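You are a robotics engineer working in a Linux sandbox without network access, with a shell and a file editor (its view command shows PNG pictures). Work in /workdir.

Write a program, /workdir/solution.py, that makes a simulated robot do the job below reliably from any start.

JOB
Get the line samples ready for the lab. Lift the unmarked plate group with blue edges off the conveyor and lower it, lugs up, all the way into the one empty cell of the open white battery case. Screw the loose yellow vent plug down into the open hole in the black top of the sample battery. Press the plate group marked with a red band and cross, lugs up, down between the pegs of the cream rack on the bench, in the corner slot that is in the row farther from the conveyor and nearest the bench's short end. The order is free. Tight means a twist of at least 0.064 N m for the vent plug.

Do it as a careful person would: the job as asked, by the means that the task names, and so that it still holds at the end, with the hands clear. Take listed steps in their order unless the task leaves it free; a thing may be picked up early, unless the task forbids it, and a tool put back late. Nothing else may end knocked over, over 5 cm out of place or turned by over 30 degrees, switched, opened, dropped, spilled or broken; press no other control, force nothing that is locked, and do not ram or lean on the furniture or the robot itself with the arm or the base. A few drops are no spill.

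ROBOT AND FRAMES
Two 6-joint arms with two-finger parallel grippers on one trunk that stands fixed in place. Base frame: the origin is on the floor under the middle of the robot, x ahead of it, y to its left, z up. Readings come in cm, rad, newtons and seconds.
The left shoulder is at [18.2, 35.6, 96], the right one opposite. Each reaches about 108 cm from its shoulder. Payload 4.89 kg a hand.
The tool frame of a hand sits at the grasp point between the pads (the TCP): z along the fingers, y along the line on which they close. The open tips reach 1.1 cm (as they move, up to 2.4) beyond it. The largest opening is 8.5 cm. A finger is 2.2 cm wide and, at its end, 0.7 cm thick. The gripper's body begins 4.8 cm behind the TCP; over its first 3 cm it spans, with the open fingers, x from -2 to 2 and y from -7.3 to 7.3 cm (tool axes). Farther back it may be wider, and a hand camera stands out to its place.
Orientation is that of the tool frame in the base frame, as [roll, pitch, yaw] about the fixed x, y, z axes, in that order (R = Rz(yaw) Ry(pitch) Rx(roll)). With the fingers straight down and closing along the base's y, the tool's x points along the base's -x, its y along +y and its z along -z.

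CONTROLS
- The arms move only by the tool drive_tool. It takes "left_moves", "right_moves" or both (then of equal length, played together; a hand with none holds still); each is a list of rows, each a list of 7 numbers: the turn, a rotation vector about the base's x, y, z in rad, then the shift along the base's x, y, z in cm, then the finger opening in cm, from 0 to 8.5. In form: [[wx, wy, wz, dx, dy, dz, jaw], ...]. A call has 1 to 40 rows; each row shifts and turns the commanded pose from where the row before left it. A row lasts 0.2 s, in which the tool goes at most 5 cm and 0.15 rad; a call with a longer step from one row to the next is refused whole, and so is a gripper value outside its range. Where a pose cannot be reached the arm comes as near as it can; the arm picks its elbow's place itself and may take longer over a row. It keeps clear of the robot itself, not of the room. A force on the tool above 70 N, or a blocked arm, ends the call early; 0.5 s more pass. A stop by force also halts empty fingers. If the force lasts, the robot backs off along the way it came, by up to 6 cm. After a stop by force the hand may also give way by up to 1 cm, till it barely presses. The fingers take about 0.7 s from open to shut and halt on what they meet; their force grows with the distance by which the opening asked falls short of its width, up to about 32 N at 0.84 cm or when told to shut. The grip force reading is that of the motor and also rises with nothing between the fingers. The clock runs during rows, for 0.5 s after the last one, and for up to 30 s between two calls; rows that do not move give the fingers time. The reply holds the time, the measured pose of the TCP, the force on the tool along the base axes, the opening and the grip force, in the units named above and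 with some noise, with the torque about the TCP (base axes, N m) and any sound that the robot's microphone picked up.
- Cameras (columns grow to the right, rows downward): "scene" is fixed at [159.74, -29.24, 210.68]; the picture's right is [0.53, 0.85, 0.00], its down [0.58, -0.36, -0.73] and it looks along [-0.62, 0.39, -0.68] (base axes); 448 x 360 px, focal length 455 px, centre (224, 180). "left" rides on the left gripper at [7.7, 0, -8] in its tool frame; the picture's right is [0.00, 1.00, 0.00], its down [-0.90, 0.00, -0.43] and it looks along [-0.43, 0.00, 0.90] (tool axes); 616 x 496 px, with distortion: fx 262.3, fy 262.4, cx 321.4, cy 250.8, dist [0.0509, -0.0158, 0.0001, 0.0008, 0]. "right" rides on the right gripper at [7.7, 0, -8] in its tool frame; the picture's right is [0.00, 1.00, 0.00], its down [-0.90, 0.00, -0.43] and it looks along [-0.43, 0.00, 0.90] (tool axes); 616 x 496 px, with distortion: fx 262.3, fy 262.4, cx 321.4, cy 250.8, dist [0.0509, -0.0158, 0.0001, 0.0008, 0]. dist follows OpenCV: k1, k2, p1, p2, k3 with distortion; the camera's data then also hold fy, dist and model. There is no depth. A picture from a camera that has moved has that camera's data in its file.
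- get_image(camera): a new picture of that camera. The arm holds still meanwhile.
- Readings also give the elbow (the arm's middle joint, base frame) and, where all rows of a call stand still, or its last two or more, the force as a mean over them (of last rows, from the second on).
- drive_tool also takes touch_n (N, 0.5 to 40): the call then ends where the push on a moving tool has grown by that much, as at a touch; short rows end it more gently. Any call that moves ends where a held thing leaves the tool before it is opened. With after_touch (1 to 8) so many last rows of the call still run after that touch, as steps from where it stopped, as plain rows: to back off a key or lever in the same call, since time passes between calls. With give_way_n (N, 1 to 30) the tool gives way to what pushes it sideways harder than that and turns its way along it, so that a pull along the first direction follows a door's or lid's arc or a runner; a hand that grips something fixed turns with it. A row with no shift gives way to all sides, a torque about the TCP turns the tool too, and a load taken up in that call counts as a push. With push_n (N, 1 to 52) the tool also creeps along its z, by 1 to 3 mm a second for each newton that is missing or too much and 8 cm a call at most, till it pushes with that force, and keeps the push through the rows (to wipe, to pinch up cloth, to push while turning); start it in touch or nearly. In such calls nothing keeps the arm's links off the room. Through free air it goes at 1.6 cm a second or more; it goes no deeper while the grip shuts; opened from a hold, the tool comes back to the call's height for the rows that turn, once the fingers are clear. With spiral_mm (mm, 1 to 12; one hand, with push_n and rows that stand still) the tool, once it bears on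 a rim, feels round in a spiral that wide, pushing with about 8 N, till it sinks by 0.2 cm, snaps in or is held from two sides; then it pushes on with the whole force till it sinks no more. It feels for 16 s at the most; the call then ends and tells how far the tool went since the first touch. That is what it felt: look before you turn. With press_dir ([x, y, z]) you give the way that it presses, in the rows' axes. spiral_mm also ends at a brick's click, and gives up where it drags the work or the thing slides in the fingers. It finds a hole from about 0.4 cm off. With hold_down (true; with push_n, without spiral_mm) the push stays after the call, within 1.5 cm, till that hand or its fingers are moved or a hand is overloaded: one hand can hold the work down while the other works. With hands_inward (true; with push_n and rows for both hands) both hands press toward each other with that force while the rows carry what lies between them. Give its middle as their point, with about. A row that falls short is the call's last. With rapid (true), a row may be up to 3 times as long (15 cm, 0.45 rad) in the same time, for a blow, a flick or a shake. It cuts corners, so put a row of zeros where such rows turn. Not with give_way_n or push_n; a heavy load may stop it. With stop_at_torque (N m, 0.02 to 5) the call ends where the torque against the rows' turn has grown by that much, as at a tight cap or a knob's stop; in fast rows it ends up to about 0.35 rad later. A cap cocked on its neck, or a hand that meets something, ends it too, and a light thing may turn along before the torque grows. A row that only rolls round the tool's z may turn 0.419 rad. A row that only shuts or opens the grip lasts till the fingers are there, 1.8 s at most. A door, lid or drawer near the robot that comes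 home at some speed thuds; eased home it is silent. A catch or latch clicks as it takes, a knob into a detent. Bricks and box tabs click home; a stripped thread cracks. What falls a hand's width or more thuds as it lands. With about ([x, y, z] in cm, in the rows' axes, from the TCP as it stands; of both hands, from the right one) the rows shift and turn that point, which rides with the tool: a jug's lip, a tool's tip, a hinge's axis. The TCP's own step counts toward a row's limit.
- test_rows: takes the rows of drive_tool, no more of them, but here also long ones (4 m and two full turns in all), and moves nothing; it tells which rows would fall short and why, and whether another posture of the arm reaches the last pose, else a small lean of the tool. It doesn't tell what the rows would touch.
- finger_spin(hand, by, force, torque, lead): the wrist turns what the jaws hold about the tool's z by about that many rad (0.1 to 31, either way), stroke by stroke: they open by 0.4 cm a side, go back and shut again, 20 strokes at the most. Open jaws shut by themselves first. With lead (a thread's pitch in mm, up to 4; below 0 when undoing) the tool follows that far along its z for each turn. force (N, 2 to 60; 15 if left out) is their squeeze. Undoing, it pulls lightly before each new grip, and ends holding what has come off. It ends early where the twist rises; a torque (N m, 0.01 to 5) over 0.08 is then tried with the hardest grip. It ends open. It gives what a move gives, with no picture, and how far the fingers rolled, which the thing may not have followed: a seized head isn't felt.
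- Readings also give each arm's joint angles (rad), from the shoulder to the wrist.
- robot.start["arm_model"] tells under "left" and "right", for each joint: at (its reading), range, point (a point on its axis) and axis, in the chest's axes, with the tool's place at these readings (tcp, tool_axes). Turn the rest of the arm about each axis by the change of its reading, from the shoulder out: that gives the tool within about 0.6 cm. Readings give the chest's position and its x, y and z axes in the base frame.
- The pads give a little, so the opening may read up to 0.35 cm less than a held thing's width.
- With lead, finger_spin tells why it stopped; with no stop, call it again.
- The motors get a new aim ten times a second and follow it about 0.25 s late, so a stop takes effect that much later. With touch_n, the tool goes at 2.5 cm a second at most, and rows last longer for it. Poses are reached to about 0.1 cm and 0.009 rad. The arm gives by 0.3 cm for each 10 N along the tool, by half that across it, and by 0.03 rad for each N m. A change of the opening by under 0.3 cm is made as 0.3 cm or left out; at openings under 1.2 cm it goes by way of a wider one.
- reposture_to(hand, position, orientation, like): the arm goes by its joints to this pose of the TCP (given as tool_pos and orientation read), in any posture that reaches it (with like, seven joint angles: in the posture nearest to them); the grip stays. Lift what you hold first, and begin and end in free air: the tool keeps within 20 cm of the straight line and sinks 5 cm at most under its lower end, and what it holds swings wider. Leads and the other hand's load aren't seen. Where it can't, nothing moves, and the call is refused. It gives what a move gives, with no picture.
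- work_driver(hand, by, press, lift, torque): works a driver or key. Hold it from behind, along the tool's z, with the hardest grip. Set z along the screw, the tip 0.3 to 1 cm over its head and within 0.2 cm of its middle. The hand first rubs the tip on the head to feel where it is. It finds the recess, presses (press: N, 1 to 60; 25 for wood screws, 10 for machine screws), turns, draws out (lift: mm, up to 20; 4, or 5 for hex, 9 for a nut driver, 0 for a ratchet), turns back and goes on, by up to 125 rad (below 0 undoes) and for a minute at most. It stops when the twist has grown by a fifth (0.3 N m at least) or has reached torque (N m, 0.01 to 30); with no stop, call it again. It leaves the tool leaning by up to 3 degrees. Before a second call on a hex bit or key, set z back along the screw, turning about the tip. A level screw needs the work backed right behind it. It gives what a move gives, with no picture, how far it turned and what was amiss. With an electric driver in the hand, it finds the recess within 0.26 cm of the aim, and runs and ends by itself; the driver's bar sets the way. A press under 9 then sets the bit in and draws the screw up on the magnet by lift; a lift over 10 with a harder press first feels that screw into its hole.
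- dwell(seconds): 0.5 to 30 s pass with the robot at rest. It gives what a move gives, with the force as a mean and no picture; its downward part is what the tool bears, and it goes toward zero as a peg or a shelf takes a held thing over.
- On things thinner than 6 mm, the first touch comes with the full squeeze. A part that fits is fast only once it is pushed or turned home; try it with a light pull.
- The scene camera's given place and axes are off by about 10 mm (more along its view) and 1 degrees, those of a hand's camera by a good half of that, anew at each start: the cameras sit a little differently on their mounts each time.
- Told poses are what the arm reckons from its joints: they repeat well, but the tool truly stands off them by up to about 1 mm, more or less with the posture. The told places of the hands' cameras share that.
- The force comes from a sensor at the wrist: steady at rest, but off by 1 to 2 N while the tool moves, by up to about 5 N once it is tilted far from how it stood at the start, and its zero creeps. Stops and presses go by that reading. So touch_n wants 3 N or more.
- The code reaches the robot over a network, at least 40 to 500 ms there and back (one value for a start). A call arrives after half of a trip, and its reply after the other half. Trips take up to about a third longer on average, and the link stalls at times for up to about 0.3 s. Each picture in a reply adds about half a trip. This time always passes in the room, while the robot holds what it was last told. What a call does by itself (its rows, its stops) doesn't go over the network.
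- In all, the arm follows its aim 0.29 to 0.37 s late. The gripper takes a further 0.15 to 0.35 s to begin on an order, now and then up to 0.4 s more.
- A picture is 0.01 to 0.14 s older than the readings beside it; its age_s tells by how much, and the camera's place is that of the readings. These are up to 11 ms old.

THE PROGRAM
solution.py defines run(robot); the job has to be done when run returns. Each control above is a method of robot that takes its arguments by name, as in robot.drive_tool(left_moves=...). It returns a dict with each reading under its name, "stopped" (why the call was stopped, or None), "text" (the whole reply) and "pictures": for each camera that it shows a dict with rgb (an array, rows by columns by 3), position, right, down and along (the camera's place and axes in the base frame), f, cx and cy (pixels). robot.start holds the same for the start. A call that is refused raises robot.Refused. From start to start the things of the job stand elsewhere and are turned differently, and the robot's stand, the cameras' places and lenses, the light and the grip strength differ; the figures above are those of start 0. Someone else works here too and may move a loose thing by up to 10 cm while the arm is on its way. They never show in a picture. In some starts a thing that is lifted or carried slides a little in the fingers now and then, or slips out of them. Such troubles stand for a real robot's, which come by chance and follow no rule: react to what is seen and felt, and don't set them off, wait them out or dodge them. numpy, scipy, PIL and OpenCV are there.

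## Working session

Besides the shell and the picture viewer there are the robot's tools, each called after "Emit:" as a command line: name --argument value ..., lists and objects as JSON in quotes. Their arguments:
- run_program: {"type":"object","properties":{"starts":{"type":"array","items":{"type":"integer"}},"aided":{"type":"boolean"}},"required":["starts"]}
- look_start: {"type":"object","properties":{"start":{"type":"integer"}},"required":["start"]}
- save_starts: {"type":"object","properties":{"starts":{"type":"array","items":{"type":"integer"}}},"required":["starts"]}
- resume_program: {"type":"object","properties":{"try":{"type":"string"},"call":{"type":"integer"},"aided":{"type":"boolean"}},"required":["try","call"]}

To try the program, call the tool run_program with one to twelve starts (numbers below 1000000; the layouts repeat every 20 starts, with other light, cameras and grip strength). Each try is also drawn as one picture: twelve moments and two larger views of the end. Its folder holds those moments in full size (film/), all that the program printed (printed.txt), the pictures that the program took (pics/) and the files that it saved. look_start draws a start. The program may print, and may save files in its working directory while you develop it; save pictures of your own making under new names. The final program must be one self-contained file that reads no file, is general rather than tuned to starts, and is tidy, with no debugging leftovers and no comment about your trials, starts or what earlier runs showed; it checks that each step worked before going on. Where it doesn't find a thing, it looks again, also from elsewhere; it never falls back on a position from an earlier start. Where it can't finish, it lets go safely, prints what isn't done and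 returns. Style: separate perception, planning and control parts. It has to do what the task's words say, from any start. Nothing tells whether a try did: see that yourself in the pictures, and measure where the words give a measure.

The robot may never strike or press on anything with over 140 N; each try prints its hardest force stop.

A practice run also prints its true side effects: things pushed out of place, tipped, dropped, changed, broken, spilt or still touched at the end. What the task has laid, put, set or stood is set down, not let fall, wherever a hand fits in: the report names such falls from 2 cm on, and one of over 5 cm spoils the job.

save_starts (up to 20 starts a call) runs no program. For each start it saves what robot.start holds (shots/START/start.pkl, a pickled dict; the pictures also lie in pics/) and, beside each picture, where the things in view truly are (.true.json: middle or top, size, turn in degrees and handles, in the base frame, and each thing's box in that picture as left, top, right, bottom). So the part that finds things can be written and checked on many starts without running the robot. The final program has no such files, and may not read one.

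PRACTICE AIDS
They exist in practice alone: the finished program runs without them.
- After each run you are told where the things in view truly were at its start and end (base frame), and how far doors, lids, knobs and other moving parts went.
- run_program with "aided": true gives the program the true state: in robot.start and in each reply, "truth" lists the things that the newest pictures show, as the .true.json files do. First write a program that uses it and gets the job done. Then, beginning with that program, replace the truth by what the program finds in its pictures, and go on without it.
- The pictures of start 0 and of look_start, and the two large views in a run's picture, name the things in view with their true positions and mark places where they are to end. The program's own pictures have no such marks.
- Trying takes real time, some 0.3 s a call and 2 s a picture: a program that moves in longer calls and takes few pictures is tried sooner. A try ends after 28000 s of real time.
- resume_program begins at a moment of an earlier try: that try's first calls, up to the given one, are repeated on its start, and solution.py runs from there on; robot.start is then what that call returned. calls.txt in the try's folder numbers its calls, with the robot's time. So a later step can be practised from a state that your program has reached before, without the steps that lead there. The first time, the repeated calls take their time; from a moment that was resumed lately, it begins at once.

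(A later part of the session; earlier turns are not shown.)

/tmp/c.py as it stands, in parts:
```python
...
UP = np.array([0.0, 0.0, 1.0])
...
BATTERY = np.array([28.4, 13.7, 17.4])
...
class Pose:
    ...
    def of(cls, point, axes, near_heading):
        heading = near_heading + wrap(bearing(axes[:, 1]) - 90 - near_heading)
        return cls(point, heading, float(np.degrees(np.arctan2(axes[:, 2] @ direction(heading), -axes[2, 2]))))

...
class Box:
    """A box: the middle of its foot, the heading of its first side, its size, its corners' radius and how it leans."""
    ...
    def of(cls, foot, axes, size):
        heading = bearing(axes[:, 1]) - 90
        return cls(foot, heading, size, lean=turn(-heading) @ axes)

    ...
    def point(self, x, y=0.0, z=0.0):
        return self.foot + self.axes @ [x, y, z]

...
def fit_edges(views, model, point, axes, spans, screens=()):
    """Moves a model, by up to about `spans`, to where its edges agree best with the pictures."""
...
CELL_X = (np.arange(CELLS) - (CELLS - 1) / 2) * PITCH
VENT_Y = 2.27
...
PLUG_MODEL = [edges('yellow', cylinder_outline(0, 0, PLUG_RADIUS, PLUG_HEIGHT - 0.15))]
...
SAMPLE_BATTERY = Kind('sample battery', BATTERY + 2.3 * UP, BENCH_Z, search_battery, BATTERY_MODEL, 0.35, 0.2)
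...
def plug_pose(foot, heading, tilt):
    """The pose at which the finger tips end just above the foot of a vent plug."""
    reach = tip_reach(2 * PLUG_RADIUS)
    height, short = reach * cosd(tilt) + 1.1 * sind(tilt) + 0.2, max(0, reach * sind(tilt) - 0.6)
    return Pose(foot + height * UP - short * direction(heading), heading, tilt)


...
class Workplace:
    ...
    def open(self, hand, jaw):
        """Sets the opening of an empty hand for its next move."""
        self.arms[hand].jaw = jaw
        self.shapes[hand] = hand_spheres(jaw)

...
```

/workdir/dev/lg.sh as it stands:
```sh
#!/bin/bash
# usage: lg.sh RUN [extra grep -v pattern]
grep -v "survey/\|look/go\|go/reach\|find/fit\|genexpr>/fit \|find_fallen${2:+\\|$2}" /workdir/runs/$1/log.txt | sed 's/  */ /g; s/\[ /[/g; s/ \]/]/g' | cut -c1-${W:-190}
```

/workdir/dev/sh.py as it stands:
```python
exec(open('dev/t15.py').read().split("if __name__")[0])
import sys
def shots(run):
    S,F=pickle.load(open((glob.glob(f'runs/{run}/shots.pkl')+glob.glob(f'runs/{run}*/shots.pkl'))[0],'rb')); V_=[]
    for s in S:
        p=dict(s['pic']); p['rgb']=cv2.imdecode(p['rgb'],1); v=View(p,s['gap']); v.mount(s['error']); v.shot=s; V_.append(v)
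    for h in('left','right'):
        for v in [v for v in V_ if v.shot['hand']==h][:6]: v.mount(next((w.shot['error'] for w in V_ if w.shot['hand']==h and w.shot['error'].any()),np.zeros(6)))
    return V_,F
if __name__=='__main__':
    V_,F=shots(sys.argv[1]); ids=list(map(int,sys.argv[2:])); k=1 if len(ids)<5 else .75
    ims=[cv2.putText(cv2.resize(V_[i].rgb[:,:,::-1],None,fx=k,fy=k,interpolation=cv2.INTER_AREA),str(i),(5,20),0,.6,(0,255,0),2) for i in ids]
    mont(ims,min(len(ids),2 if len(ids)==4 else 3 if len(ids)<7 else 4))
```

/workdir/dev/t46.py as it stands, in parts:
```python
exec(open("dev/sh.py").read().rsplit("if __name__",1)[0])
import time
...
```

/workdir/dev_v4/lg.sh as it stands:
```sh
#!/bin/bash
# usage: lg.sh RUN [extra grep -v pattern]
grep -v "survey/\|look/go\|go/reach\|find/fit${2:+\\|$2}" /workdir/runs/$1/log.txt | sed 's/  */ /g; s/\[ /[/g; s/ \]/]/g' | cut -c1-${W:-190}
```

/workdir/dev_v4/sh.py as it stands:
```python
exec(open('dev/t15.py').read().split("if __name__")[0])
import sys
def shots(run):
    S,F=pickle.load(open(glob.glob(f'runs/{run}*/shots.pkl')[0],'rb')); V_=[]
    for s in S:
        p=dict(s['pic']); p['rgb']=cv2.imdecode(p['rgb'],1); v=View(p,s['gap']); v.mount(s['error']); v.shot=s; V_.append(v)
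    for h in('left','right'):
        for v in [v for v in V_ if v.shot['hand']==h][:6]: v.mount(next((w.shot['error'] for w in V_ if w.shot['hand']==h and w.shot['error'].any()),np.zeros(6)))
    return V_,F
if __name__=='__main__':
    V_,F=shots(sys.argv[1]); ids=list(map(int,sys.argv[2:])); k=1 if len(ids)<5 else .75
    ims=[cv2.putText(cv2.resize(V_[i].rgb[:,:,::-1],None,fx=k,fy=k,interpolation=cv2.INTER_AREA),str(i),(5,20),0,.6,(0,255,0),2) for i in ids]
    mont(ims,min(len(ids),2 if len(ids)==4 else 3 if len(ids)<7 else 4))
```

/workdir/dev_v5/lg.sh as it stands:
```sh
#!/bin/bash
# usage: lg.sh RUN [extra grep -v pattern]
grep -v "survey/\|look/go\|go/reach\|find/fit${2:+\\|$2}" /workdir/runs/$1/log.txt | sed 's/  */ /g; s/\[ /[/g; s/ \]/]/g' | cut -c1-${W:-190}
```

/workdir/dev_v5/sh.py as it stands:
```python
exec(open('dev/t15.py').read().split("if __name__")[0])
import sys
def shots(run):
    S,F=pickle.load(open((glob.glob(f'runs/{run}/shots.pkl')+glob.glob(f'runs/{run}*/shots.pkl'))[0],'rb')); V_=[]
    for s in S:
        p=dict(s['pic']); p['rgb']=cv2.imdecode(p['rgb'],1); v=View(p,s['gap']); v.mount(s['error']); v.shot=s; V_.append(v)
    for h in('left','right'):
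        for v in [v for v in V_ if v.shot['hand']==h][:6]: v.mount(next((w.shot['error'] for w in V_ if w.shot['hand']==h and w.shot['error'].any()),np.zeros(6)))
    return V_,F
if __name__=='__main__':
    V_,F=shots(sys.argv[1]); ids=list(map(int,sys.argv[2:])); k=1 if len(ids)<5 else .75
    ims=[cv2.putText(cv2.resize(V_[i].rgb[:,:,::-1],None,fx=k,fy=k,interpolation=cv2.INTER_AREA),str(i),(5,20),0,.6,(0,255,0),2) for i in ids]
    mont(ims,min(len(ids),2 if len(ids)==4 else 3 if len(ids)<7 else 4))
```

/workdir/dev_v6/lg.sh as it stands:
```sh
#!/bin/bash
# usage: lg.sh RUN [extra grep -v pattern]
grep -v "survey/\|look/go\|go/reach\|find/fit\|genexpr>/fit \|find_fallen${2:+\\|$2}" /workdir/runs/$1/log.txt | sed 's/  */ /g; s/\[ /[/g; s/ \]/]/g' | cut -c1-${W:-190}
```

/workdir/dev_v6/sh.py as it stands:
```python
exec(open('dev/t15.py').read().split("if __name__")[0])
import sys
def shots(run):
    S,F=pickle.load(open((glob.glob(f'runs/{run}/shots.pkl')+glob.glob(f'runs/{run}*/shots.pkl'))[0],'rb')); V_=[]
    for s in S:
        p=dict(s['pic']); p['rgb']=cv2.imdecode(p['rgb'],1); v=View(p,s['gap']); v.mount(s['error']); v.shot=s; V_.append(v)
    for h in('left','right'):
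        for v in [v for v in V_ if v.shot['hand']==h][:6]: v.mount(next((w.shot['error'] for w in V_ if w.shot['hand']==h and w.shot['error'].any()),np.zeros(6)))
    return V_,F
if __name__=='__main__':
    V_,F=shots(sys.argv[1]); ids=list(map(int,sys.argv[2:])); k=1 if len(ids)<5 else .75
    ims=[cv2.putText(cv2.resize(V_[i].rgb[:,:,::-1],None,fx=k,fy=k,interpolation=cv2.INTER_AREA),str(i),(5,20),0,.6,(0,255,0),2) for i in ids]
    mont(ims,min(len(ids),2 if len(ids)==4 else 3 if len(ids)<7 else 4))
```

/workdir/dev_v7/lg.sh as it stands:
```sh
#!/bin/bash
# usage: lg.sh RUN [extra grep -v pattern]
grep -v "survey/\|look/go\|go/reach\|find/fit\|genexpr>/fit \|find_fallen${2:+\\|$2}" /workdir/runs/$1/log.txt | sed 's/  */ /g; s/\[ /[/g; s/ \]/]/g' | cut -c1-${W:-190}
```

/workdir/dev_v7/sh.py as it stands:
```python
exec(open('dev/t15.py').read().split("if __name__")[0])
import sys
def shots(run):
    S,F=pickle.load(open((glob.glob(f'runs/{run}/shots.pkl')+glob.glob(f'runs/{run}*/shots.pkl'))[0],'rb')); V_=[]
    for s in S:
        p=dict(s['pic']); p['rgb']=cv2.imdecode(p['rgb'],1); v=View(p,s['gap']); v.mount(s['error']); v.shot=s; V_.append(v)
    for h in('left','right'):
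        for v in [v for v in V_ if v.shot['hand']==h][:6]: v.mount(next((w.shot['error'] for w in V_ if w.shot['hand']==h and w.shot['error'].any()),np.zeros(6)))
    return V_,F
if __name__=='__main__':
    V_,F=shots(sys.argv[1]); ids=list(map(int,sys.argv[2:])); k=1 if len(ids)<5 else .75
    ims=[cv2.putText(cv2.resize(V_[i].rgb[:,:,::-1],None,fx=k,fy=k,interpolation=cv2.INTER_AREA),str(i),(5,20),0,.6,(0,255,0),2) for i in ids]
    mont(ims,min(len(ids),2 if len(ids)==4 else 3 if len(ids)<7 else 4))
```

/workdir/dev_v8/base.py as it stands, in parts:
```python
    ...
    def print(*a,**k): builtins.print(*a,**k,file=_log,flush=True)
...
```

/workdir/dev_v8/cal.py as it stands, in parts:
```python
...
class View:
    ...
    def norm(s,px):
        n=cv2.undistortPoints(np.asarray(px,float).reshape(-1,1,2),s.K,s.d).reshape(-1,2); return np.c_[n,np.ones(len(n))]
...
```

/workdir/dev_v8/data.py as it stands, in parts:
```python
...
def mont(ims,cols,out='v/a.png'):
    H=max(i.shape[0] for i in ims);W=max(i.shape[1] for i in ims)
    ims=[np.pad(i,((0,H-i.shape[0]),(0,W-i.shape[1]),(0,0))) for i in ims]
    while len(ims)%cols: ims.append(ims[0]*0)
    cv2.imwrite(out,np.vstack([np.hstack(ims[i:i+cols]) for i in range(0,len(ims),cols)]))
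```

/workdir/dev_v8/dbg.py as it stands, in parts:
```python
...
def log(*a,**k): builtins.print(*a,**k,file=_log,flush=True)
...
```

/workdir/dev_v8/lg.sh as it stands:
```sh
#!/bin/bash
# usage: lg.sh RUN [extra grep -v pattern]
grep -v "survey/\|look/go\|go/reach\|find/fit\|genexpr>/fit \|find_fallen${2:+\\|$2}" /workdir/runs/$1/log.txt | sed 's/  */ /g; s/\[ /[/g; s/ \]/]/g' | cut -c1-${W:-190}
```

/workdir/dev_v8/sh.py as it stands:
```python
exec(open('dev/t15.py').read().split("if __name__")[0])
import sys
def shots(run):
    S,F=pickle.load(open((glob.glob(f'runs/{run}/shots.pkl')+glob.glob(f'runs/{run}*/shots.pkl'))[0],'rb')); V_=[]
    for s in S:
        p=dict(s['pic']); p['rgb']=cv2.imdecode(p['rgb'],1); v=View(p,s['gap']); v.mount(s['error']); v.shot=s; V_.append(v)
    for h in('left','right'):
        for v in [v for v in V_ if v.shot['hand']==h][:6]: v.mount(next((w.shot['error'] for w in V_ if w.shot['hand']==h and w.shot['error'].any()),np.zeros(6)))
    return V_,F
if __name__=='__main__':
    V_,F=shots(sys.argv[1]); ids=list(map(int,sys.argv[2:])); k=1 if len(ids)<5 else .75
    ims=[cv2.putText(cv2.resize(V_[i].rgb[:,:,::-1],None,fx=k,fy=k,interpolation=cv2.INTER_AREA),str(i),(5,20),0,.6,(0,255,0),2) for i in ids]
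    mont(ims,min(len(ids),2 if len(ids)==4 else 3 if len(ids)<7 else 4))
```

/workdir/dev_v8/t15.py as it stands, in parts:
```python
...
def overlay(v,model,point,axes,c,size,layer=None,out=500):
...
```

```bash
cd /workdir; cp -r dev dev_v9; cat dev/s[1-5]*.py > dev/final_b.py; grep -B14 -A8 "fell 0.9" runs/042_start165/log.txt | grep -v fit_held | sed 's/  */ /g' | cut -c1-200; echo; W=200 dev/lg.sh 042_start168 "screw/\|fit_held" | grep -A22 "PRINT" | head -40; for s in 160 161 162 163 164 165 166 167 168 169 170 171; do echo $s $(grep "work/screw " runs/042_start$s/log.txt | sed 's/.* T \[\([^]]*\)\] g \([0-9.]*\).*/\1 \2/' | awk '$4<3{printf "%s ",$3}'); done
```

```text
#113 288 l go/reach/move [ 37.96 54.83 130.02] -0/0.3 F [-0.5 -1. -0.5] T [ 0.17 -0.07 0.01] g 8.52 0.0 
#114 290 r press_in/reach/move [ 83.18 -0.61 109.59] 45/8.3 F [ 0.1 0.2 -12.1] T [ 0.01 -0.04 0.02] g 3.8 19.0 
#115 292 r press_in/reach/move [ 82.93 -0.69 109.45] 45/7.5 F [ 0.2 0.4 -12.2] T [ 0.01 -0.02 0.01] g 3.8 18.5 
PRINT Trying to press the red-marked plate group into the rack: the right hand fell 0.9 cm short of its aim.
#116 294 r recover/grip [ 82.94 -0.71 109.43] 45/7.5 F [ 0.1 0.3 -12. ] T [ 0.01 -0.03 0.01] g 3.8 18.4 
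#117 296 r recover/back_off/move [ 82.89 -0.66 109.38] 45/7.4 F [ 0.1 0.4 -12.3] T [ 0.01 -0.04 0.01] g 3.8 18.9 
#118 298 r go/reach/move [ 73.69 -0.78 109.35] 45/7.1 F [ 0.7 0.3 -12.1] T [0.04 0.05 0.01] g 3.8 18.5 
#119 300 r go/reach/move [ 62.05 -8.63 104.98] 45/19.8 F [ 0.5 1.1 -12. ] T [-0.18 0.1 0. ] g 3.8 18.0 
#120 303 r go/reach/move [ 49.35 4.13 105.03] 45/20.2 F [ 0.5 0.3 -12. ] T [-0.06 0.1 0.03] g 3.8 18.2 
#121 305 r recover/put_back/move [ 49.4 4.09 103.58] 45/20.2 F [ 1.2 1.5 -8.5] T [-0.03 0.04 0.05] g 3.8 18.7 {'touch_n': 10} TOUCH
#122 308 r put_back/let_go/grip [ 49.32 4.06 103.63] 45/20.2 F [0.2 0.3 0.3] T [-0.06 0.02 0.01] g 7.08 0.0 
#123 309 r let_go/back_off/move [ 49.34 4.14 104.98] 45/19.7 F [ 0.4 -0.1 -0.4] T [0.04 0.04 0.03] g 7.08 0.0 

PRINT Trying to lower the blue-edged plate group into the case: the left hand stopped in row 6 (left hand): the held thing left the tool; the commanded pose is now the measured one.
#110 243 l recover/recover/grip [99.65 60.4 109.9] 45/50.3 F [0.5 -1.3 0.7] T [0.09 0.16 0.09] g 0.0 27.5 
#111 245 l recover/let_go/grip [99.65 60.4 109.9] 45/50.3 F [0.7 -1.6 0.7] T [0.11 0.19 0.13] g 7.09 0.1 
#112 247 l recover/recover/move [99.66 60.42 116.93] 45/50.2 F [0.1 -2. 0.8] T [0.15 0.13 0.13] g 7.09 0.0 
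 fit refit/fit [38, 39] [61.25 20.25 90.] 45.1 pitch -0.0 moved [0. 0. 0.] 0.79/0.52/520 
 fit refit/fit [40, 41] [100.29 61.32 92.28] 45.2 pitch 0.2 moved [-0.12 0.08 0.25] 0.84/0.83/313 
 fit confirm/fit [42] [100.03 60.54 91.52] 42.1 pitch 4.3 moved [-0.66 -0.4 -0.82] 0.71/0.63/75 
PRINT Trying to lower the blue-edged plate group into the case: the blue-edged plate group does not show where it stood.
#133 294 l recover/recover/grip [99.63 60.6 110.02] 45/49.8 F [0.3 -2.1 1.4] T [0.11 0.18 0.15] g 7.09 0.1 
#134 296 l recover/let_go/grip [99.63 60.6 110.02] 45/49.8 F [0.4 -2. 1.4] T [0.1 0.2 0.16] g 7.09 0.1 
 fit refit/fit [43, 44] [61.25 20.25 90.] 45.1 pitch -0.0 moved [0. 0. 0.] 0.80/0.51/520 
 fit refit/fit [45, 46] [100.34 61.38 92.22] 45.2 pitch -0.0 moved [0.08 -0. -0.06] 0.84/0.82/314 
 fit confirm/fit [47] [100.57 61.54 92.16] 45.0 pitch -1.7 moved [0.28 -0.04 -0.07] 0.82/0.79/76 
#145 314 l take/meets/shift [99.55 60.59 104.91] 45/50.0 F [1. -1.7 1.] T [0.11 0.22 0.18] g 7.09 0.0 {'touch_n': 6} 
#146 316 l work/take/grip [99.57 60.57 104.9] 45/50.1 F [1.9 -1.3 0.8] T [0.37 -0.01 -0.06] g 3.82 36.3 
#147 322 l work/lift/move [99.57 60.61 122.76] 45/49.7 F [1. -1.7 -10.6] T [-0.01 0.36 0.17] g 3.82 35.9 
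 fit confirm/fit [48, 49] [61.3 20.14 90.] 45.0 pitch -0.0 moved [-0.04 -0.11 0.] 0.87/0.71/312 
#154 336 l enter/reach/move [62.16 22.52 122.8] -45/49.7 F [1. -1.7 -11.7] T [0.3 0.27 0.02] g 3.82 35.6 
#155 341 l enter/meets/shift [62.12 22.52 117.07] -45/49.7 F [0.1 -1.7 -11.4] T [0.33 0.18 0.09] g 3.82 35.9 {'touch_n': 3.5} 
#156 345 l work/meets/shift [62.11 22.51 108.97] -45/49.7 F [0.4 -1.5 -11.4] T [0.3 0.21 0.06] g 3.82 36.2 {'touch_n': 10} 
#158 352 r feel_top/meets/shift [65.73 18.42 113.64] 45/15.2 F [0.7 -1.1 1.5] T [0.1 0.12 0.07] g 0.0 29.6 {'touch_n': 3} TOUCH
#159 353 r feel_top/meets/shift [65.77 18.41 113.47] 45/15.2 F [1. -2.2 2.2] T [0.16 0.16 0.08] g 0.0 28.7 {'touch_n': 3} TOUCH
#160 354 r feel_top/meets/shift [65.75 18.4 113.39] 45/15.2 F [0.6 -1.1 2.9] T [0.08 0.17 0.07] g 0.0 29.0 {'touch_n': 3} TOUCH
#161 356 r take_lug/feel_top/shift [65.75 18.43 115.85] 45/15.3 F [0.9 -1.2 1.] T [0.14 0.12 0.04] g 0.0 28.7 
#162 357 r take_lug/reach/move [65.69 18.4 114.31] 45/14.8 F [1.3 -0.5 1.8] T [0.01 0.2 0.06] g 2.99 0.1 
#163 359 r take_lug/meets/shift [65.69 18.41 112.33] 45/14.8 F [0.9 -0.7 1.5] T [0.07 0.13 0.04] g 2.99 0.1 {'touch_n': 5} 
#164 361 r hand_over/take_lug/grip [65.77 18.38 112.33] 45/14.8 F [3.6 -1.8 1.4] T [-0.02 0.16 0.12] g 1.19 36.0 
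#165 363 l hand_over/let_go/grip [62.12 22.44 108.63] -45/48.8 F [1.2 -1.2 0.8] T [0.2 0.2 -0.03] g 5.54 0.1 
#166 365 l let_go/back_off/move [57.74 26.68 113.87] -45/48.9 F [0.4 -1.2 -0.2] T [0.12 0.04 0.03] g 5.54 0.1 
#167 367 r work/hand_over/shift [65.47 18.63 111.] 45/14.7 F [-0.2 1. -4.1] T [-0.07 0.1 0.09] g 1.19 35.7 
--
PRINT The job is done.
160 0.07 0.06 0.08 0.32 0.24
161 0.29 0.39
162 0.03 0.03 0.02 0.23 0.21
163 0.01 0.01 0.02 0.39 0.35
164 0.03 0.01 0.02 0.29 0.29
165 0.03 0.01 0.04 0.01 0.06 0.3 0.31
166 0.01 -0.03 0. 0.25 0.48
167 0.04 0.01 0.01 0.44 0.41
168 0.02 0.03 0.05 0.12 0.56
169 0.11 0.04 0.05 0.41 0.35
170 0.02 -0.02 0. 0.33 0.37
171 0.01 0.02 0.02 0.32 0.38
```

```bash
cd /workdir; W=200 dev/lg.sh 042_start161 "fit_held" | sed -n 1,30p; echo; grep -B40 "fell 0.9" runs/042_start165/log.txt | sed 's/  */ /g' | cut -c1-200; grep -A70 "fell 0.9" runs/042_start165/log.txt | grep -v "fit_held\|go/reach" | sed 's/  */ /g' | cut -c1-200 | sed -n 8,30p
```

```text
 fit refit/fit [12, 13] [70.83 -23.15 90.] 178.8 pitch -0.0 moved [0.06 0. 0.] 0.62/0.52/433 
 fit refit/fit [14, 15] [62.88 -5.02 90.] 0.0 pitch -0.0 moved [-0.04 -0.02 0.] 0.93/0.93/48 
 fit confirm/fit [16] [62.86 -5.02 90.] 0.0 pitch -0.0 moved [-0.02 0. 0.] 0.86/0.86/24 
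#38 93 r take/meets/shift [62.85 -4.99 92.6] 123/-0.1 F [0.2 0.3 0.7] T [-0.05 0.04 0.02] g 4.72 0.1 {'touch_n': 6} 
#39 96 r bring/take/grip [62.85 -4.99 92.6] 123/-0.1 F [0.1 0. 0.8] T [-0.01 0.02 0.02] g 2.63 40.9 
#40 101 r bring/lift/move [62.83 -5.09 113.55] 123/-0.1 F [0.2 0.1 -0.5] T [-0.03 0.03 0.] g 2.63 41.0 
 fit confirm/fit [17] [70.9 -23.15 90.] 178.7 pitch -0.0 moved [-0.07 -0. 0.] 0.61/0.45/113 
#44 109 r bring/reach/move [82.13 -25.67 111.83] 47/0.2 F [0.3 -0.2 0.2] T [0.05 0.04 0.02] g 2.63 41.3 
#45 113 r bring/meets/shift [82.18 -25.63 109.78] 47/0.2 F [0. 0.2 0.8] T [-0.03 0.01 0.02] g 2.63 40.5 {'touch_n': 4} TOUCH
#46 115 r bring/meets/shift [82.17 -25.63 109.78] 47/0.2 F [0.2 0. 0.8] T [-0.03 0.02 0.] g 2.63 41.0 {'touch_n': 4} TOUCH
#47 116 r work/screw/grip [82.17 -25.63 109.78] 47/0.2 F [0.1 0.2 0.4] T [-0.02 0.02 0.01] g 2.63 25.2 
#48 121 r work/screw [82.17 -25.58 109.77] -22/-0.0 F [2.2 3.2 0.] T [-0.06 -0.03 0.29] g 2.63 25.3 
#49 123 r work/screw/grip [82.12 -25.64 109.78] -23/-0.0 F [0. -0.1 0.4] T [0.01 0.01 0.01] g 3.74 0.1 
#50 128 r work/screw [82.17 -25.65 109.78] 47/0.0 F [-0.1 0.4 0.] T [-0.05 -0.01 0.02] g 3.74 0.1 
#51 131 r work/screw/grip [82.16 -25.63 109.79] 47/0.1 F [-0.1 -0.2 -0.3] T [0.06 -0.04 0.04] g 2.66 24.7 
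#52 135 r work/screw [82.16 -25.56 109.77] -22/-0.1 F [-1.2 4.5 0.2] T [-0.07 -0.06 0.39] g 2.66 24.7 
#53 138 r work/screw/grip [82.16 -25.55 109.76] -22/0.0 F [0.2 0.2 -0.1] T [-0.01 0.03 0.] g 3.67 0.1 
#54 140 r let_go/let_go/grip [82.17 -25.55 109.76] -22/0.0 F [0.1 0.2 0.] T [-0.03 0.02 0.01] g 3.67 0.1 
#55 141 r let_go/back_off/move [82.13 -25.64 113.76] -23/0.0 F [0. 0.1 -0.2] T [-0.01 0.02 -0.01] g 3.67 0.1 
 fit refit/fit [18, 19] [70.83 -23.17 90.] 178.7 pitch -0.0 moved [-0. 0.02 0.] 0.68/0.62/413 
 fit refit/fit [20, 21] [97.84 -2.11 90.] 45.3 pitch -0.0 moved [0.02 0.06 0.] 0.56/0.37/270 
 fit refit/fit [22, 23] [43.5 -1.75 90.] 45.1 pitch -0.0 moved [-0.02 0. 0.] 0.74/0.64/282 
 fit confirm/fit [24] [43.48 -1.77 90.] 45.0 pitch -0.0 moved [-0.02 -0. 0.] 0.66/0.60/136 
#70 169 r take/meets/shift [43.74 -1.55 100.97] 45/20.0 F [0.6 0.2 0.2] T [-0.03 0.08 0.01] g 7.09 0.0 {'touch_n': 6} 
#71 172 r work/take/grip [43.72 -1.56 101.] 45/20.1 F [-0.8 -0.7 1.7] T [-0.2 0.34 0.] g 3.92 40.5 
#72 174 r work/lift/move [43.81 -1.52 105.01] 45/19.8 F [0.6 0.1 -12.9] T [0.04 0.03 -0.01] g 3.92 39.9 
#77 198 r press_in/reach/move [82.86 -1.25 109.16] 45/20.1 F [0.5 -0.1 -11.9] T [0.01 0.06 0.01] g 3.92 39.5 
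#78 202 r work/press_in/shift [82.85 -1.23 101.83] 45/20.2 F [-1. 0.1 -7.5] T [-0.02 -0.03 -0.01] g 3.92 39.6 {'touch_n': 20} TOUCH
#79 204 r work/let_go/grip [82.86 -1.21 101.84] 45/20.1 F [0.6 0.1 0.3] T [-0.02 0.09 -0.01] g 6.01 0.1 
#80 207 r let_go/back_off/move [82.8 -1.2 109.78] 45/20.2 F [0.9 0.1 -0.2] T [-0.02 0.11 0.01] g 6.01 0.2 

 fit measure_hold/fit_held [27, 28, 29] [82.98 -1.25 94.64] 45.4 pitch -0.8 moved [ 0.51 -0.02 0.54] 0.13/0.00/788 
 fit measure_hold/fit_held [27, 28, 29] [83.42 -0.78 92.75] 45.4 pitch -6.1 moved [ 1.1 -0. -0.47] 0.15/0.10/798 
 fit measure_hold/fit_held [27, 28, 29] [83.36 -0.82 92.71] 45.4 pitch -5.2 moved [1.12 0.01 0.51] 0.16/0.10/807 
 fit measure_hold/fit_held [27, 28, 29] [83.1 -1.14 92.05] 45.4 pitch -1.4 moved [ 0.68 -0.03 0.93] 0.13/0.04/817 
 fit measure_hold/fit_held [27, 28, 29] [83.12 -1.11 90.96] 45.4 pitch -1.4 moved [ 0.72 -0.02 0.84] 0.12/0.06/815 
 fit measure_hold/fit_held [27, 28, 29] [85.62 1.4 94.51] 45.5 pitch -26.9 moved [-3.84 -0.04 -0.33] 0.25/0.16/631 
 fit measure_hold/fit_held [27, 28, 29] [85.06 0.53 93.89] 45.5 pitch -21.8 moved [-2.32 -0.25 -0.41] 0.40/0.31/760 
 fit measure_hold/fit_held [27, 28, 29] [85.08 0.5 93.85] 45.5 pitch -21.8 moved [ 0.33 -0.28 -0.63] 0.39/0.31/759 
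 fit measure_hold/fit_held [27, 28, 29] [80.4 -3.88 94.74] 45.4 pitch 26.4 moved [-0.58 -0.02 -0.08] 0.14/0.00/743 
 fit measure_hold/fit_held [27, 28, 29] [80.41 -3.88 94.76] 45.4 pitch 26.2 moved [ 2.1 -0.03 0.12] 0.14/0.00/743 
 fit measure_hold/fit_held [27, 28, 29] [79.42 -4.72 95.55] 45.4 pitch 32.4 moved [3.23 0.08 0.17] 0.13/0.00/761 
#105 271 l go/reach/move [ 38.07 54.95 130.03] 0/0.2 F [-0.2 -0.6 -0.1] T [ 0.13 -0.04 0.01] g 8.52 0.0 
#106 273 r work/press_in/shift [ 82.95 -1.2 109.79] 45/19.1 F [ 0.1 0.4 -12.5] T [-0.04 0. 0. ] g 3.8 18.3 
 fit measure_hold/fit_held [30] [84.29 0.18 99.97] 45.4 pitch -6.1 moved [2.51 0.03 0.91] 0.29/0.24/166 
 fit measure_hold/fit_held [30] [83.38 -0.8 97.31] 45.4 pitch -4.0 moved [ 1.02 -0.01 -0.56] 0.26/0.17/201 
 fit measure_hold/fit_held [30] [83.35 -0.81 97.33] 45.4 pitch -4.0 moved [ 1.07 -0. 0.46] 0.24/0.16/207 
 fit measure_hold/fit_held [30] [83.4 -0.78 95.83] 45.4 pitch -3.7 moved [ 1.1 -0.01 -0.03] 0.19/0.09/206 
 fit measure_hold/fit_held [30] [82.78 -1.44 95.65] 45.4 pitch 0.6 moved [ 0.17 -0.03 0.86] 0.17/0.09/216 
 fit measure_hold/fit_held [30] [87.1 3.34 99.68] 45.5 pitch -33.3 moved [-1.64 0.25 -0.82] 0.68/0.46/37 
 fit measure_hold/fit_held [30] [86.55 2.49 99.88] 45.5 pitch -16.9 moved [ 0.4 0.04 -0.1 ] 0.27/0.00/181 
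 fit measure_hold/fit_held [30] [84.65 1.01 98.68] 45.4 pitch -3.5 moved [ 0.55 0.36 -0.36] 0.28/0.00/199 
 fit measure_hold/fit_held [30] [79.79 -4.25 99.77] 45.4 pitch 26.9 moved [-1.37 0.12 -0.13] 0.20/0.17/142 
 fit measure_hold/fit_held [30] [79.76 -4.29 99.69] 45.4 pitch 26.9 moved [ 1.3 0.13 -0.01] 0.21/0.18/142 
 fit measure_hold/fit_held [30] [ 79.31 -5.15 100.61] 45.4 pitch 34.8 moved [ 2.67 -0.17 0.36] 0.19/0.14/128 
#108 278 l go/reach/move [ 76.71 7.07 122.33] -38/25.0 F [-1.2 -0.6 0.4] T [ 0.14 -0.19 0.07] g 8.52 0.1 
#110 281 l go/reach/move [ 72.14 1.26 116.51] -3/40.1 F [-0.3 -1. 1.7] T [0.15 0.1 0.13] g 8.52 0.0 
 fit measure_hold/fit_held [31, 32, 33] [84.29 0.27 99.39] 45.5 pitch -9.5 moved [2.56 0.07 0.14] 0.16/0.03/779 
 fit measure_hold/fit_held [31, 32, 33] [83.67 -0.42 97.53] 45.5 pitch -8.4 moved [ 1.51 0.03 -0.52] 0.16/0.11/746 
 fit measure_hold/fit_held [31, 32, 33] [83.64 -0.42 97.54] 45.5 pitch -8.4 moved [1.64 0.05 0.48] 0.16/0.11/745 
 fit measure_hold/fit_held [31, 32, 33] [83.36 -0.91 96.88] 45.4 pitch 2.1 moved [ 0.97 -0.09 1.09] 0.14/0.09/835 
 fit measure_hold/fit_held [31, 32, 33] [82.82 -1.43 95.63] 45.4 pitch 8.5 moved [ 0.13 -0.07 0.84] 0.11/0.07/848 
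 fit measure_hold/fit_held [31, 32, 33] [85.52 1.39 99.28] 45.5 pitch -26.9 moved [-3.89 -0.02 -0.26] 0.23/0.15/673 
 fit measure_hold/fit_held [31, 32, 33] [85.01 0.64 98.68] 45.5 pitch -21.8 moved [-2.27 -0.18 -0.38] 0.44/0.32/810 
 fit measure_hold/fit_held [31, 32, 33] [84.96 0.57 98.68] 45.5 pitch -21.8 moved [ 0.34 -0.19 -0.53] 0.42/0.37/710 
 fit measure_hold/fit_held [31, 32, 33] [80.53 -3.49 99.33] 45.4 pitch 18.1 moved [-0.18 0.11 0.01] 0.12/0.00/703 
 fit measure_hold/fit_held [31, 32, 33] [79.91 -4.51 99.8 ] 45.4 pitch 26.7 moved [ 1.24 -0.17 0.05] 0.12/0.00/758 
 fit measure_hold/fit_held [31, 32, 33] [ 79.14 -4.91 100.51] 45.4 pitch 34.1 moved [2.82 0.1 0.27] 0.12/0.00/738 
#113 288 l go/reach/move [ 37.96 54.83 130.02] -0/0.3 F [-0.5 -1. -0.5] T [ 0.17 -0.07 0.01] g 8.52 0.0 
#114 290 r press_in/reach/move [ 83.18 -0.61 109.59] 45/8.3 F [ 0.1 0.2 -12.1] T [ 0.01 -0.04 0.02] g 3.8 19.0 
#115 292 r press_in/reach/move [ 82.93 -0.69 109.45] 45/7.5 F [ 0.2 0.4 -12.2] T [ 0.01 -0.02 0.01] g 3.8 18.5 
PRINT Trying to press the red-marked plate group into the rack: the right hand fell 0.9 cm short of its aim.
 fit refit/fit [34, 35] [48.58 3.1 90. ] 47.1 pitch -0.0 moved [-0.94 -0.13 0. ] 0.08/0.00/284 
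 fit <genexpr>/fit [34, 35] [52.72 7.5 90. ] 45.5 pitch -0.0 moved [-0.02 0.02 0. ] 0.74/0.66/298 
 fit <genexpr>/fit [34, 35] [46.19 23.9 90. ] 10.2 pitch -0.0 moved [-0.24 0.44 0. ] 0.14/0.00/276 
 fit <genexpr>/fit [34, 35] [52.27 12.22 90. ] 160.5 pitch -0.0 moved [ 0.56 -1.63 0. ] 0.09/0.00/344 
 fit refit/fit [36, 37] [52.71 7.51 90. ] 45.4 pitch -0.0 moved [0. 0.02 0. ] 0.74/0.66/280 
 fit confirm/fit [38] [52.72 7.53 90. ] 45.6 pitch -0.0 moved [ 0.02 -0. 0. ] 0.70/0.62/136 
#135 334 r take/meets/shift [ 52.94 7.76 101.02] 45/20.1 F [0.5 0.5 0.4] T [-0.09 0.08 0.03] g 7.08 0.1 {'touch_n': 6} 
#136 336 r work/take/grip [ 52.95 7.74 101.02] 45/20.1 F [ 1.1 -0.4 0.3] T [ 0.19 -0.18 0.03] g 3.92 20.3 
#137 338 r work/lift/move [ 52.94 7.79 104.92] 46/19.8 F [ 0.6 0.5 -12.4] T [-0.02 0.02 0.01] g 3.92 20.1 
#142 348 r press_in/reach/move [ 82.89 -1.25 109.53] 45/21.7 F [ 0.3 0.4 -12. ] T [0. 0. 0.04] g 3.88 20.3 
#143 353 r work/press_in/shift [ 82.88 -1.28 101.99] 45/22.1 F [ 0. 1.3 -6.8] T [ 0.13 -0.11 0.04] g 3.84 20.6 {'touch_n': 20} TOUCH
#144 356 r work/let_go/grip [ 82.83 -1.33 102. ] 45/22.1 F [1. 0.3 0.3] T [-0.04 0.12 0.05] g 6.04 0.1 
#145 358 r let_go/back_off/move [ 82.92 -1.23 109.94] 45/22.1 F [ 0.7 0.6 -0.5] T [-0.05 0.07 0.02] g 6.04 0.0 
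 fit check [40, 41] [82.66 -1.58 90.71] 45.5 pitch -0.0 moved [-0.06 -0.06 -0.09] 0.72/0.57/314 
 fit refit/fit [42, 43] [75.32 19.93 90. ] 44.9 pitch -0.0 moved [ 0.02 -0.02 0. ] 0.79/0.77/520 
 fit refit/fit [44, 45] [107.54 53.95 92. ] 45.6 pitch -0.0 moved [-0.08 -0.02 0. ] 0.81/0.80/298 
 fit confirm/fit [46] [107.63 53.92 92. ] 44.9 pitch -0.0 moved [ 0.05 -0.09 0. ] 0.86/0.82/106 
#161 390 l take/meets/shift [106.75 53.15 104.74] 46/51.1 F [ 0.1 -1. -0.3] T [0.13 0.01 0.13] g 7.04 0.0 {'touch_n': 6} 
#162 393 l work/take/grip [106.75 53.14 104.72] 46/51.1 F [-0.4 -1.1 -0.3] T [0.18 0.02 0.07] g 3.8 20.9 
#163 401 l work/lift/move [ 99.66 45.77 122.71] 46/50.8 F [ 0. -1.3 -11.4] T [-0.01 0.18 0.16] g 3.8 21.0 
```

```bash
cd /workdir; cat > dev/t49.py <<'E'
exec(open("dev/sh.py").read().rsplit("if __name__",1)[0])
V_,F=shots('042_start161'); ims=[]
for i in (12,13,17,18,19,20):
    v=V_[i]; c=np.array([80.0,-25.6,108.]) ; s=262/np.linalg.norm(c-v.place)*16
    ims.append(cv2.putText(overlay(v,[],c,np.eye(3),c,s,None,440),str(i),(5,20),0,.6,(0,255,0),2))
mont(ims,3)
E
python dev/t49.py; for r in runs/03[6-9]*/log.txt runs/04*/log.txt; do echo $r $(grep "bring/meets/shift" $r | tail -1 | sed 's/.*shift \[\([^]]*\)\] *\([^ ]*\).*/\1 \2/' | awk '{print $3,$4}') n=$(grep -c "work/screw \[" $r); done | column -c 200
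```

```text
bash: column: command not found
```

View /workdir/v/a.png

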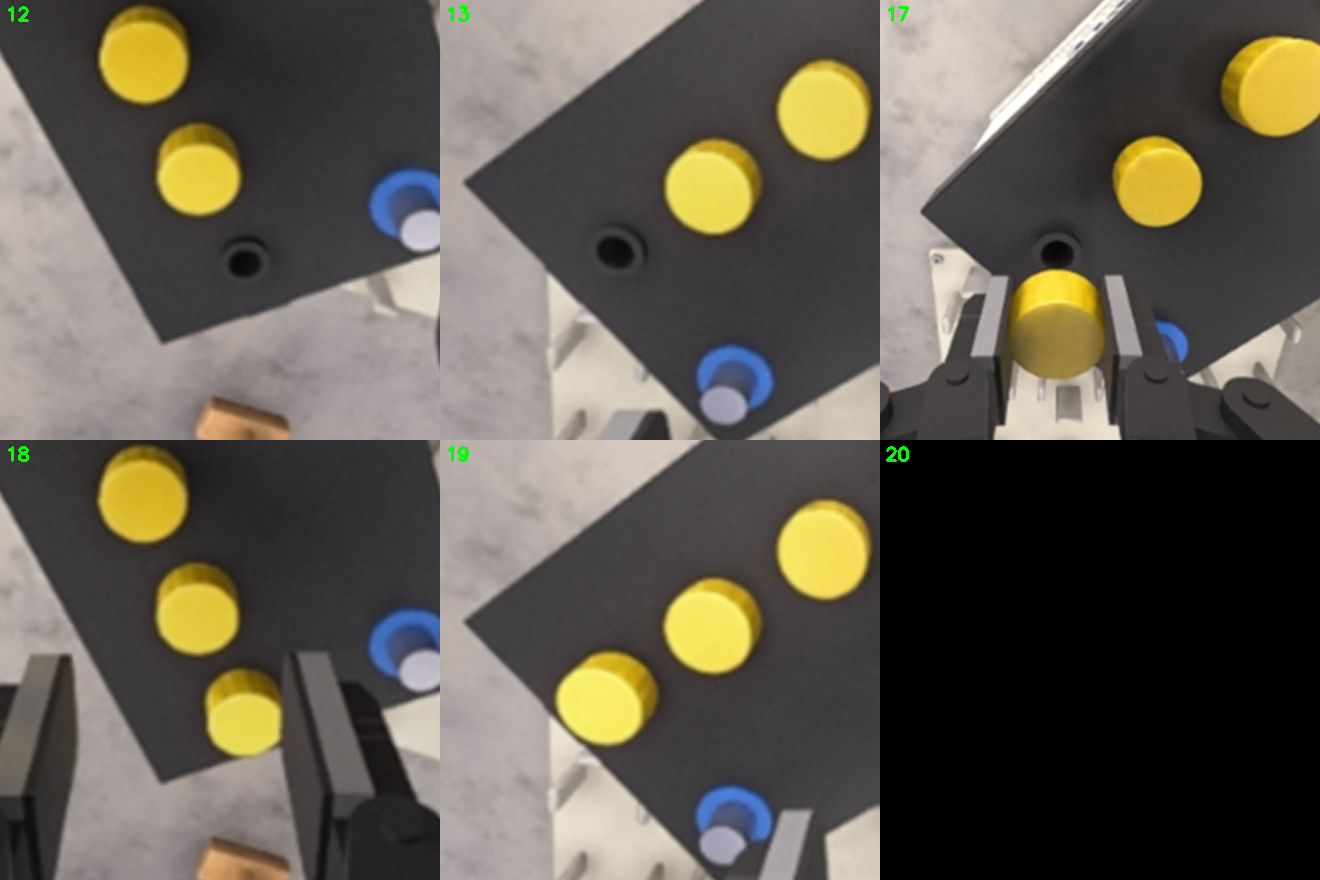

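```bash
cd /workdir; cat > dev/t50.py <<'E'
exec(open("dev/sh.py").read().rsplit("if __name__",1)[0])
import re
from multiprocessing import Pool
def one(run):
    try:
        V_,F=shots(run); L=open(f'runs/{run}/log.txt').read()
        touch=re.findall(r'bring/meets/shift \[ *(\S+) +(\S+) +(\S+) *\] +\S+/(\S+)',L)[-1]
        n=len(re.findall(r'work/screw \[',L))
        last=re.findall(r'work/screw \[ *(\S+) +(\S+) +(\S+) *\]',L)[-1]
        bf=[f for f in F if 'refit' in f['who'] and len(f['views'])==2]
        # the battery fits: first refit gives its place
        B=Box.of(bf[0]['fit'][0],bf[0]['fit'][1],SAMPLE_BATTERY.size)
        same=[f for f in bf if np.linalg.norm(f['fit'][0]-B.foot)<1]
        vs=[V_[i] for i in same[-1]['views']]; B=Box.of(*same[-1]['fit'][:2],SAMPLE_BATTERY.size)
        o=[]
        for x in CELL_X:
            p=B.point(x,VENT_Y,BATTERY[2]); f=fit_edges(vs,PLUG_MODEL,p,np.eye(3),[.6,.6,1.0,0,0,0])
            o.append('%s%5.2f(%.2f/%d)'%('*' if np.linalg.norm(p[:2]-np.array(touch[:2],float))<2.2 else ' ',f.point[2]-p[2],f.score,f.samples))
        t=float(touch[3]); return '%s touch %.2f last %.2f n%2d '%(run,float(touch[2])-plug_pose(107.4*UP,0,t).point[2],float(last[2])-plug_pose(107.4*UP,0,t).point[2],n)+' '.join(o)
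    except Exception as e: return run+' '+repr(e)[:80]
runs=sorted(r.split('/')[1] for r in glob.glob('runs/03[89]*/shots.pkl')+glob.glob('runs/04[2-9]*/shots.pkl'))
with Pool(2) as p: print('\n'.join(p.map(one,runs)))
E
python dev/t50.py
```

```text
038_start112 touch 0.37 last 0.37 n 9 * 0.00(0.65/38)   0.25(0.64/48)   0.28(0.65/48)   0.25(0.66/48)   0.25(0.64/48)   0.25(0.71/34)
038_start113 touch 0.05 last 0.07 n 9 * 0.31(0.80/38)   0.47(0.77/48)   0.50(0.69/48)   0.47(0.66/48)   0.41(0.67/48)   0.97(0.79/31)
038_start114 touch 0.40 last 0.41 n 9 * 0.31(0.68/40)   0.50(0.62/48)   0.53(0.61/48)   0.53(0.63/48)   0.50(0.63/48)   0.47(0.66/48)
038_start116 touch 0.38 last 0.34 n 9 * 0.09(0.63/38)   0.09(0.56/48)   0.22(0.56/48)   0.19(0.55/48)   0.22(0.59/48)   1.06(0.55/38)
038_start117 touch 0.31 last 0.31 n 9 * 0.50(0.75/42)   0.66(0.67/48)   0.72(0.64/48)   0.69(0.66/48)   0.59(0.74/48)   0.66(0.72/38)
038_start118 touch 0.40 last 0.41 n 9 * 0.12(0.65/35)   0.25(0.56/48)   0.28(0.57/48)   0.25(0.59/48)   0.16(0.61/48)   0.06(0.67/48)
038_start119 touch 0.40 last 0.35 n 9 * 0.25(0.71/35)   0.31(0.65/48)   0.31(0.64/48)   0.28(0.66/48)   0.28(0.66/48)   1.00(0.58/37)
038_start121 touch 0.34 last 0.40 n 9 * 0.78(0.75/38)   0.91(0.60/48)   0.75(0.59/48)   0.84(0.54/48)   0.69(0.60/48)   0.56(0.57/48)
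038_start122 touch 0.36 last 0.34 n 9 * 0.09(0.74/43)   0.16(0.72/48)   0.19(0.68/48)   0.19(0.64/48)   0.16(0.60/48)   0.06(0.67/48)
038_start124 touch 0.35 last 0.33 n 9 * 0.09(0.70/35)   0.38(0.65/48)   0.41(0.61/48)   0.38(0.60/48)   0.34(0.59/48)   0.34(0.69/37)
038_start129 touch 0.36 last 0.40 n 9 * 1.44(0.80/26)   0.56(0.65/48)   0.62(0.64/48)   0.66(0.61/48)   0.59(0.54/48)   0.47(0.65/37)
038_start135 touch 0.33 last 0.32 n 9 * 0.47(0.76/48)   0.50(0.71/48)   0.47(0.71/48)   0.44(0.74/48)   0.28(0.77/48)   0.12(0.80/41)
039_start140 touch 0.28 last 0.32 n 9 * 0.06(0.66/36)   0.25(0.65/48)   0.22(0.64/48)   0.25(0.62/48)   0.22(0.65/48)   0.91(0.63/34)
039_start141 touch 0.20 last 0.20 n 9 * 0.28(0.75/37)   0.28(0.69/48)   0.25(0.73/48)   0.31(0.69/48)   0.19(0.80/48)   0.09(0.78/48)
039_start142 touch 0.36 last 0.33 n 9 * 0.19(0.63/48)   0.19(0.65/48)   0.22(0.61/48)   0.19(0.59/48)   0.19(0.58/48)   0.16(0.68/48)
039_start143 touch 0.35 last 0.33 n11 * 0.25(0.77/35)   0.41(0.70/48)   0.62(0.62/48)   0.53(0.62/48)   0.53(0.65/47)   0.47(0.70/37)
039_start144 touch 0.33 last 0.30 n 9 * 0.25(0.74/37)   0.28(0.70/48)   0.28(0.68/48)   0.31(0.67/48)   0.31(0.70/48)   0.28(0.71/33)
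039_start145 touch 0.40 last 0.42 n13 * 0.22(0.67/48)   0.31(0.53/48)   0.34(0.54/48)   0.31(0.59/48)   0.28(0.60/48)   0.25(0.70/37)
039_start146 touch 0.32 last 0.30 n 9 * 0.22(0.67/48)   0.28(0.62/48)   0.22(0.66/48)   0.25(0.66/48)   0.31(0.66/48)   0.19(0.76/44)
039_start147 touch 1.25 last 0.47 n11 * 0.19(0.68/36)   0.16(0.56/48)   0.19(0.57/48)   0.19(0.55/48)   0.00(0.51/48)   0.06(0.61/48)
039_start148 IndexError('list index out of range')
039_start149 touch 0.31 last 0.33 n 9 * 0.91(0.91/24)   0.19(0.68/48)   0.25(0.67/48)   0.34(0.63/48)   0.34(0.55/48)   0.94(0.71/32)
039_start150 touch 0.34 last 0.34 n11 * 0.47(0.68/36)   0.69(0.66/48)   0.78(0.59/48)   0.81(0.63/48)   0.78(0.68/48)   0.66(0.70/48)
039_start151 touch 1.09 last 0.56 n 9 * 0.47(0.68/43)   0.56(0.64/48)   0.53(0.60/48)   0.53(0.62/48)   0.47(0.67/48)   0.34(0.76/48)
042_start160 touch 0.34 last 0.39 n 9 * 0.78(0.78/30)   0.28(0.57/48)   0.25(0.57/48)   1.06(0.51/48)   0.25(0.61/48)   0.22(0.68/34)
042_start161 touch -0.22 last -0.23 n 3 * 0.59(0.64/40)   0.66(0.62/48)   0.56(0.64/48)   0.59(0.65/48)   0.47(0.79/48)   0.28(0.82/48)
042_start162 touch 0.36 last 0.42 n 9 * 0.28(0.62/43)   0.38(0.59/48)   0.41(0.61/48)   0.44(0.55/48)   0.47(0.56/48)   0.31(0.67/48)
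042_start163 touch 0.41 last 0.39 n 9 * 0.47(0.76/34)   0.62(0.69/48)   0.78(0.64/48)   0.75(0.72/48)   0.75(0.75/43)   0.72(0.86/35)
042_start164 touch 0.39 last 0.41 n 9 * 0.25(0.75/36)   0.34(0.69/48)   0.28(0.67/48)   0.28(0.66/48)   0.28(0.68/48)   1.03(0.60/36)
042_start165 touch 0.40 last 0.44 n13 * 0.12(0.69/48)   0.12(0.58/48)   0.16(0.59/48)   0.12(0.63/48)   0.12(0.62/48)   0.09(0.71/41)
042_start166 touch 0.38 last 0.38 n 9 * 0.38(0.70/36)   0.44(0.64/48)   0.38(0.64/48)   0.34(0.65/48)   0.38(0.67/48)   0.22(0.71/48)
042_start167 touch 1.09 last 0.54 n 9 * 0.12(0.73/36)   0.12(0.70/48)   0.12(0.69/48)   0.12(0.68/48)   0.06(0.50/48)  -0.09(0.59/48)
042_start168 touch 0.44 last 0.45 n 9 * 0.41(0.80/34)   0.59(0.77/48)   0.88(0.64/48)   0.78(0.71/48)   0.75(0.72/48)   1.09(0.83/30)
042_start169 touch 0.35 last 0.35 n 9 * 1.00(0.74/32)   0.62(0.64/48)   0.66(0.64/48)   0.69(0.60/48)   0.66(0.52/48)   1.34(0.64/35)
042_start170 touch 0.30 last 0.28 n 9 * 0.41(0.72/36)   0.72(0.64/48)   0.84(0.63/48)   0.78(0.70/48)   0.72(0.76/48)   0.72(0.78/48)
042_start171 touch 0.38 last 0.38 n 9 * 0.25(0.69/44)   0.31(0.62/48)   0.31(0.62/48)   0.34(0.61/48)   0.38(0.64/48)   0.22(0.77/48)
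```

```bash
cd /workdir; sed -n 44,61p runs/042_start161/calls.txt; cat > solution.py <<'E'
def run(robot):
    r = robot.get_image(camera='right')
    for t in r['truth']:
        if 'plug' in t['name']: print(t)
E
```

```text
44 108.8 s drive_tool
45 113.0 s drive_tool
46 114.6 s drive_tool
47 116.4 s drive_tool
48 120.9 s drive_tool
49 122.9 s drive_tool
50 127.5 s drive_tool
51 130.6 s drive_tool
52 135.1 s drive_tool
53 137.8 s drive_tool
54 139.6 s drive_tool
55 141.4 s drive_tool
56 143.0 s drive_tool
57 143.3 s get_image
58 147.0 s drive_tool
59 147.3 s get_image
60 150.5 s drive_tool
61 150.9 s get_image
```

Emit:
resume_program --try "042_start161" --call 58 --aided true

```text
start 161: the program ran to its end; ended at 148 s after 1 calls; force stops 0; side effects: none; picture: runs/043_start161/film.png
truly, at the start (base frame, cm): plate group middle [107.5, 54.1, 99.5], turned 45.0 degrees; dry sample battery middle [70.9, -23.1, 99.6], turned 89.0 degrees; red-crossed plate group middle [43.6, -1.7, 97.5], turned 45.0 degrees; fourth rack slot top [82.7, -1.4, 90.8], turned 45.0 degrees; vent plug middle [59.5, -25.1, 108.2], turned 89.0 degrees; vent plug middle [64.1, -25.2, 108.2], turned 89.0 degrees; vent plug middle [68.6, -25.3, 108.2], turned 89.0 degrees; vent plug middle [73.2, -25.4, 108.2], turned 89.0 degrees
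truly, at the end (base frame, cm): plate group middle [107.5, 54.1, 99.5], turned 45.0 degrees; dry sample battery middle [70.9, -23.2, 99.6], turned 89.0 degrees; red-crossed plate group middle [43.6, -1.7, 97.5], turned 45.0 degrees; fourth rack slot top [82.7, -1.4, 90.8], turned 45.0 degrees; vent plug middle [73.1, -25.4, 108.2], turned 89.0 degrees; vent plug middle [68.6, -25.3, 108.2], turned 89.0 degrees; vent plug middle [77.7, -25.5, 108.2], turned 89.0 degrees; vent plug middle [64.0, -25.2, 108.2], turned 89.0 degrees; vent plug middle [82.2, -25.6, 108.5], turned -170.0 degrees; vent plug middle [59.5, -25.1, 108.2], turned 89.0 degrees; white plate group middle [61.7, 6.6, 97.9], turned 135.0 degrees; white plate group middle [64.9, 9.8, 97.9], turned 135.0 degrees; white plate group middle [68.1, 13.0, 97.9], turned 135.0 degrees; empty battery case middle [69.7, 14.6, 98.0], turned 135.0 degrees
truly, parts that move: tamper foot slides from 0 (shut) to 28 (open) mm: -0 at the start, -0 to -0 on the way, -0 at the end; slat belt slides from 0 (shut) to 520 (open) mm: -0 at the start, -0 to -0 on the way, -0 at the end; top bench drawer slides from 0 (shut) to 380 (open) mm: 0 at the start, 0 to 0 on the way, 0 at the end
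{'name': 'vent plug', 'centre': [73.1, -25.4, 108.2], 'size': [2.7, 2.7, 1.6], 'yaw': 89.0, 'tilt': 0, 'foot_top_z': [107.4, 109.0]}
{'name': 'vent plug', 'centre': [68.6, -25.3, 108.2], 'size': [2.7, 2.7, 1.6], 'yaw': 89.0, 'tilt': 0, 'foot_top_z': [107.4, 109.0]}
{'name': 'vent plug', 'centre': [77.7, -25.5, 108.2], 'size': [2.7, 2.7, 1.6], 'yaw': 89.0, 'tilt': 0, 'foot_top_z': [107.4, 109.0]}
{'name': 'vent plug', 'centre': [64.0, -25.2, 108.2], 'size': [2.7, 2.7, 1.6], 'yaw': 89.0, 'tilt': 0, 'foot_top_z': [107.4, 109.0]}
{'name': 'vent plug', 'centre': [82.2, -25.6, 108.5], 'size': [2.7, 2.7, 1.6], 'yaw': -170.0, 'tilt': 0, 'foot_top_z': [107.7, 109.3]}
{'name': 'vent plug', 'centre': [59.5, -25.1, 108.2], 'size': [2.7, 2.7, 1.6], 'yaw': 89.0, 'tilt': 0, 'foot_top_z': [107.4, 109.0]}
```

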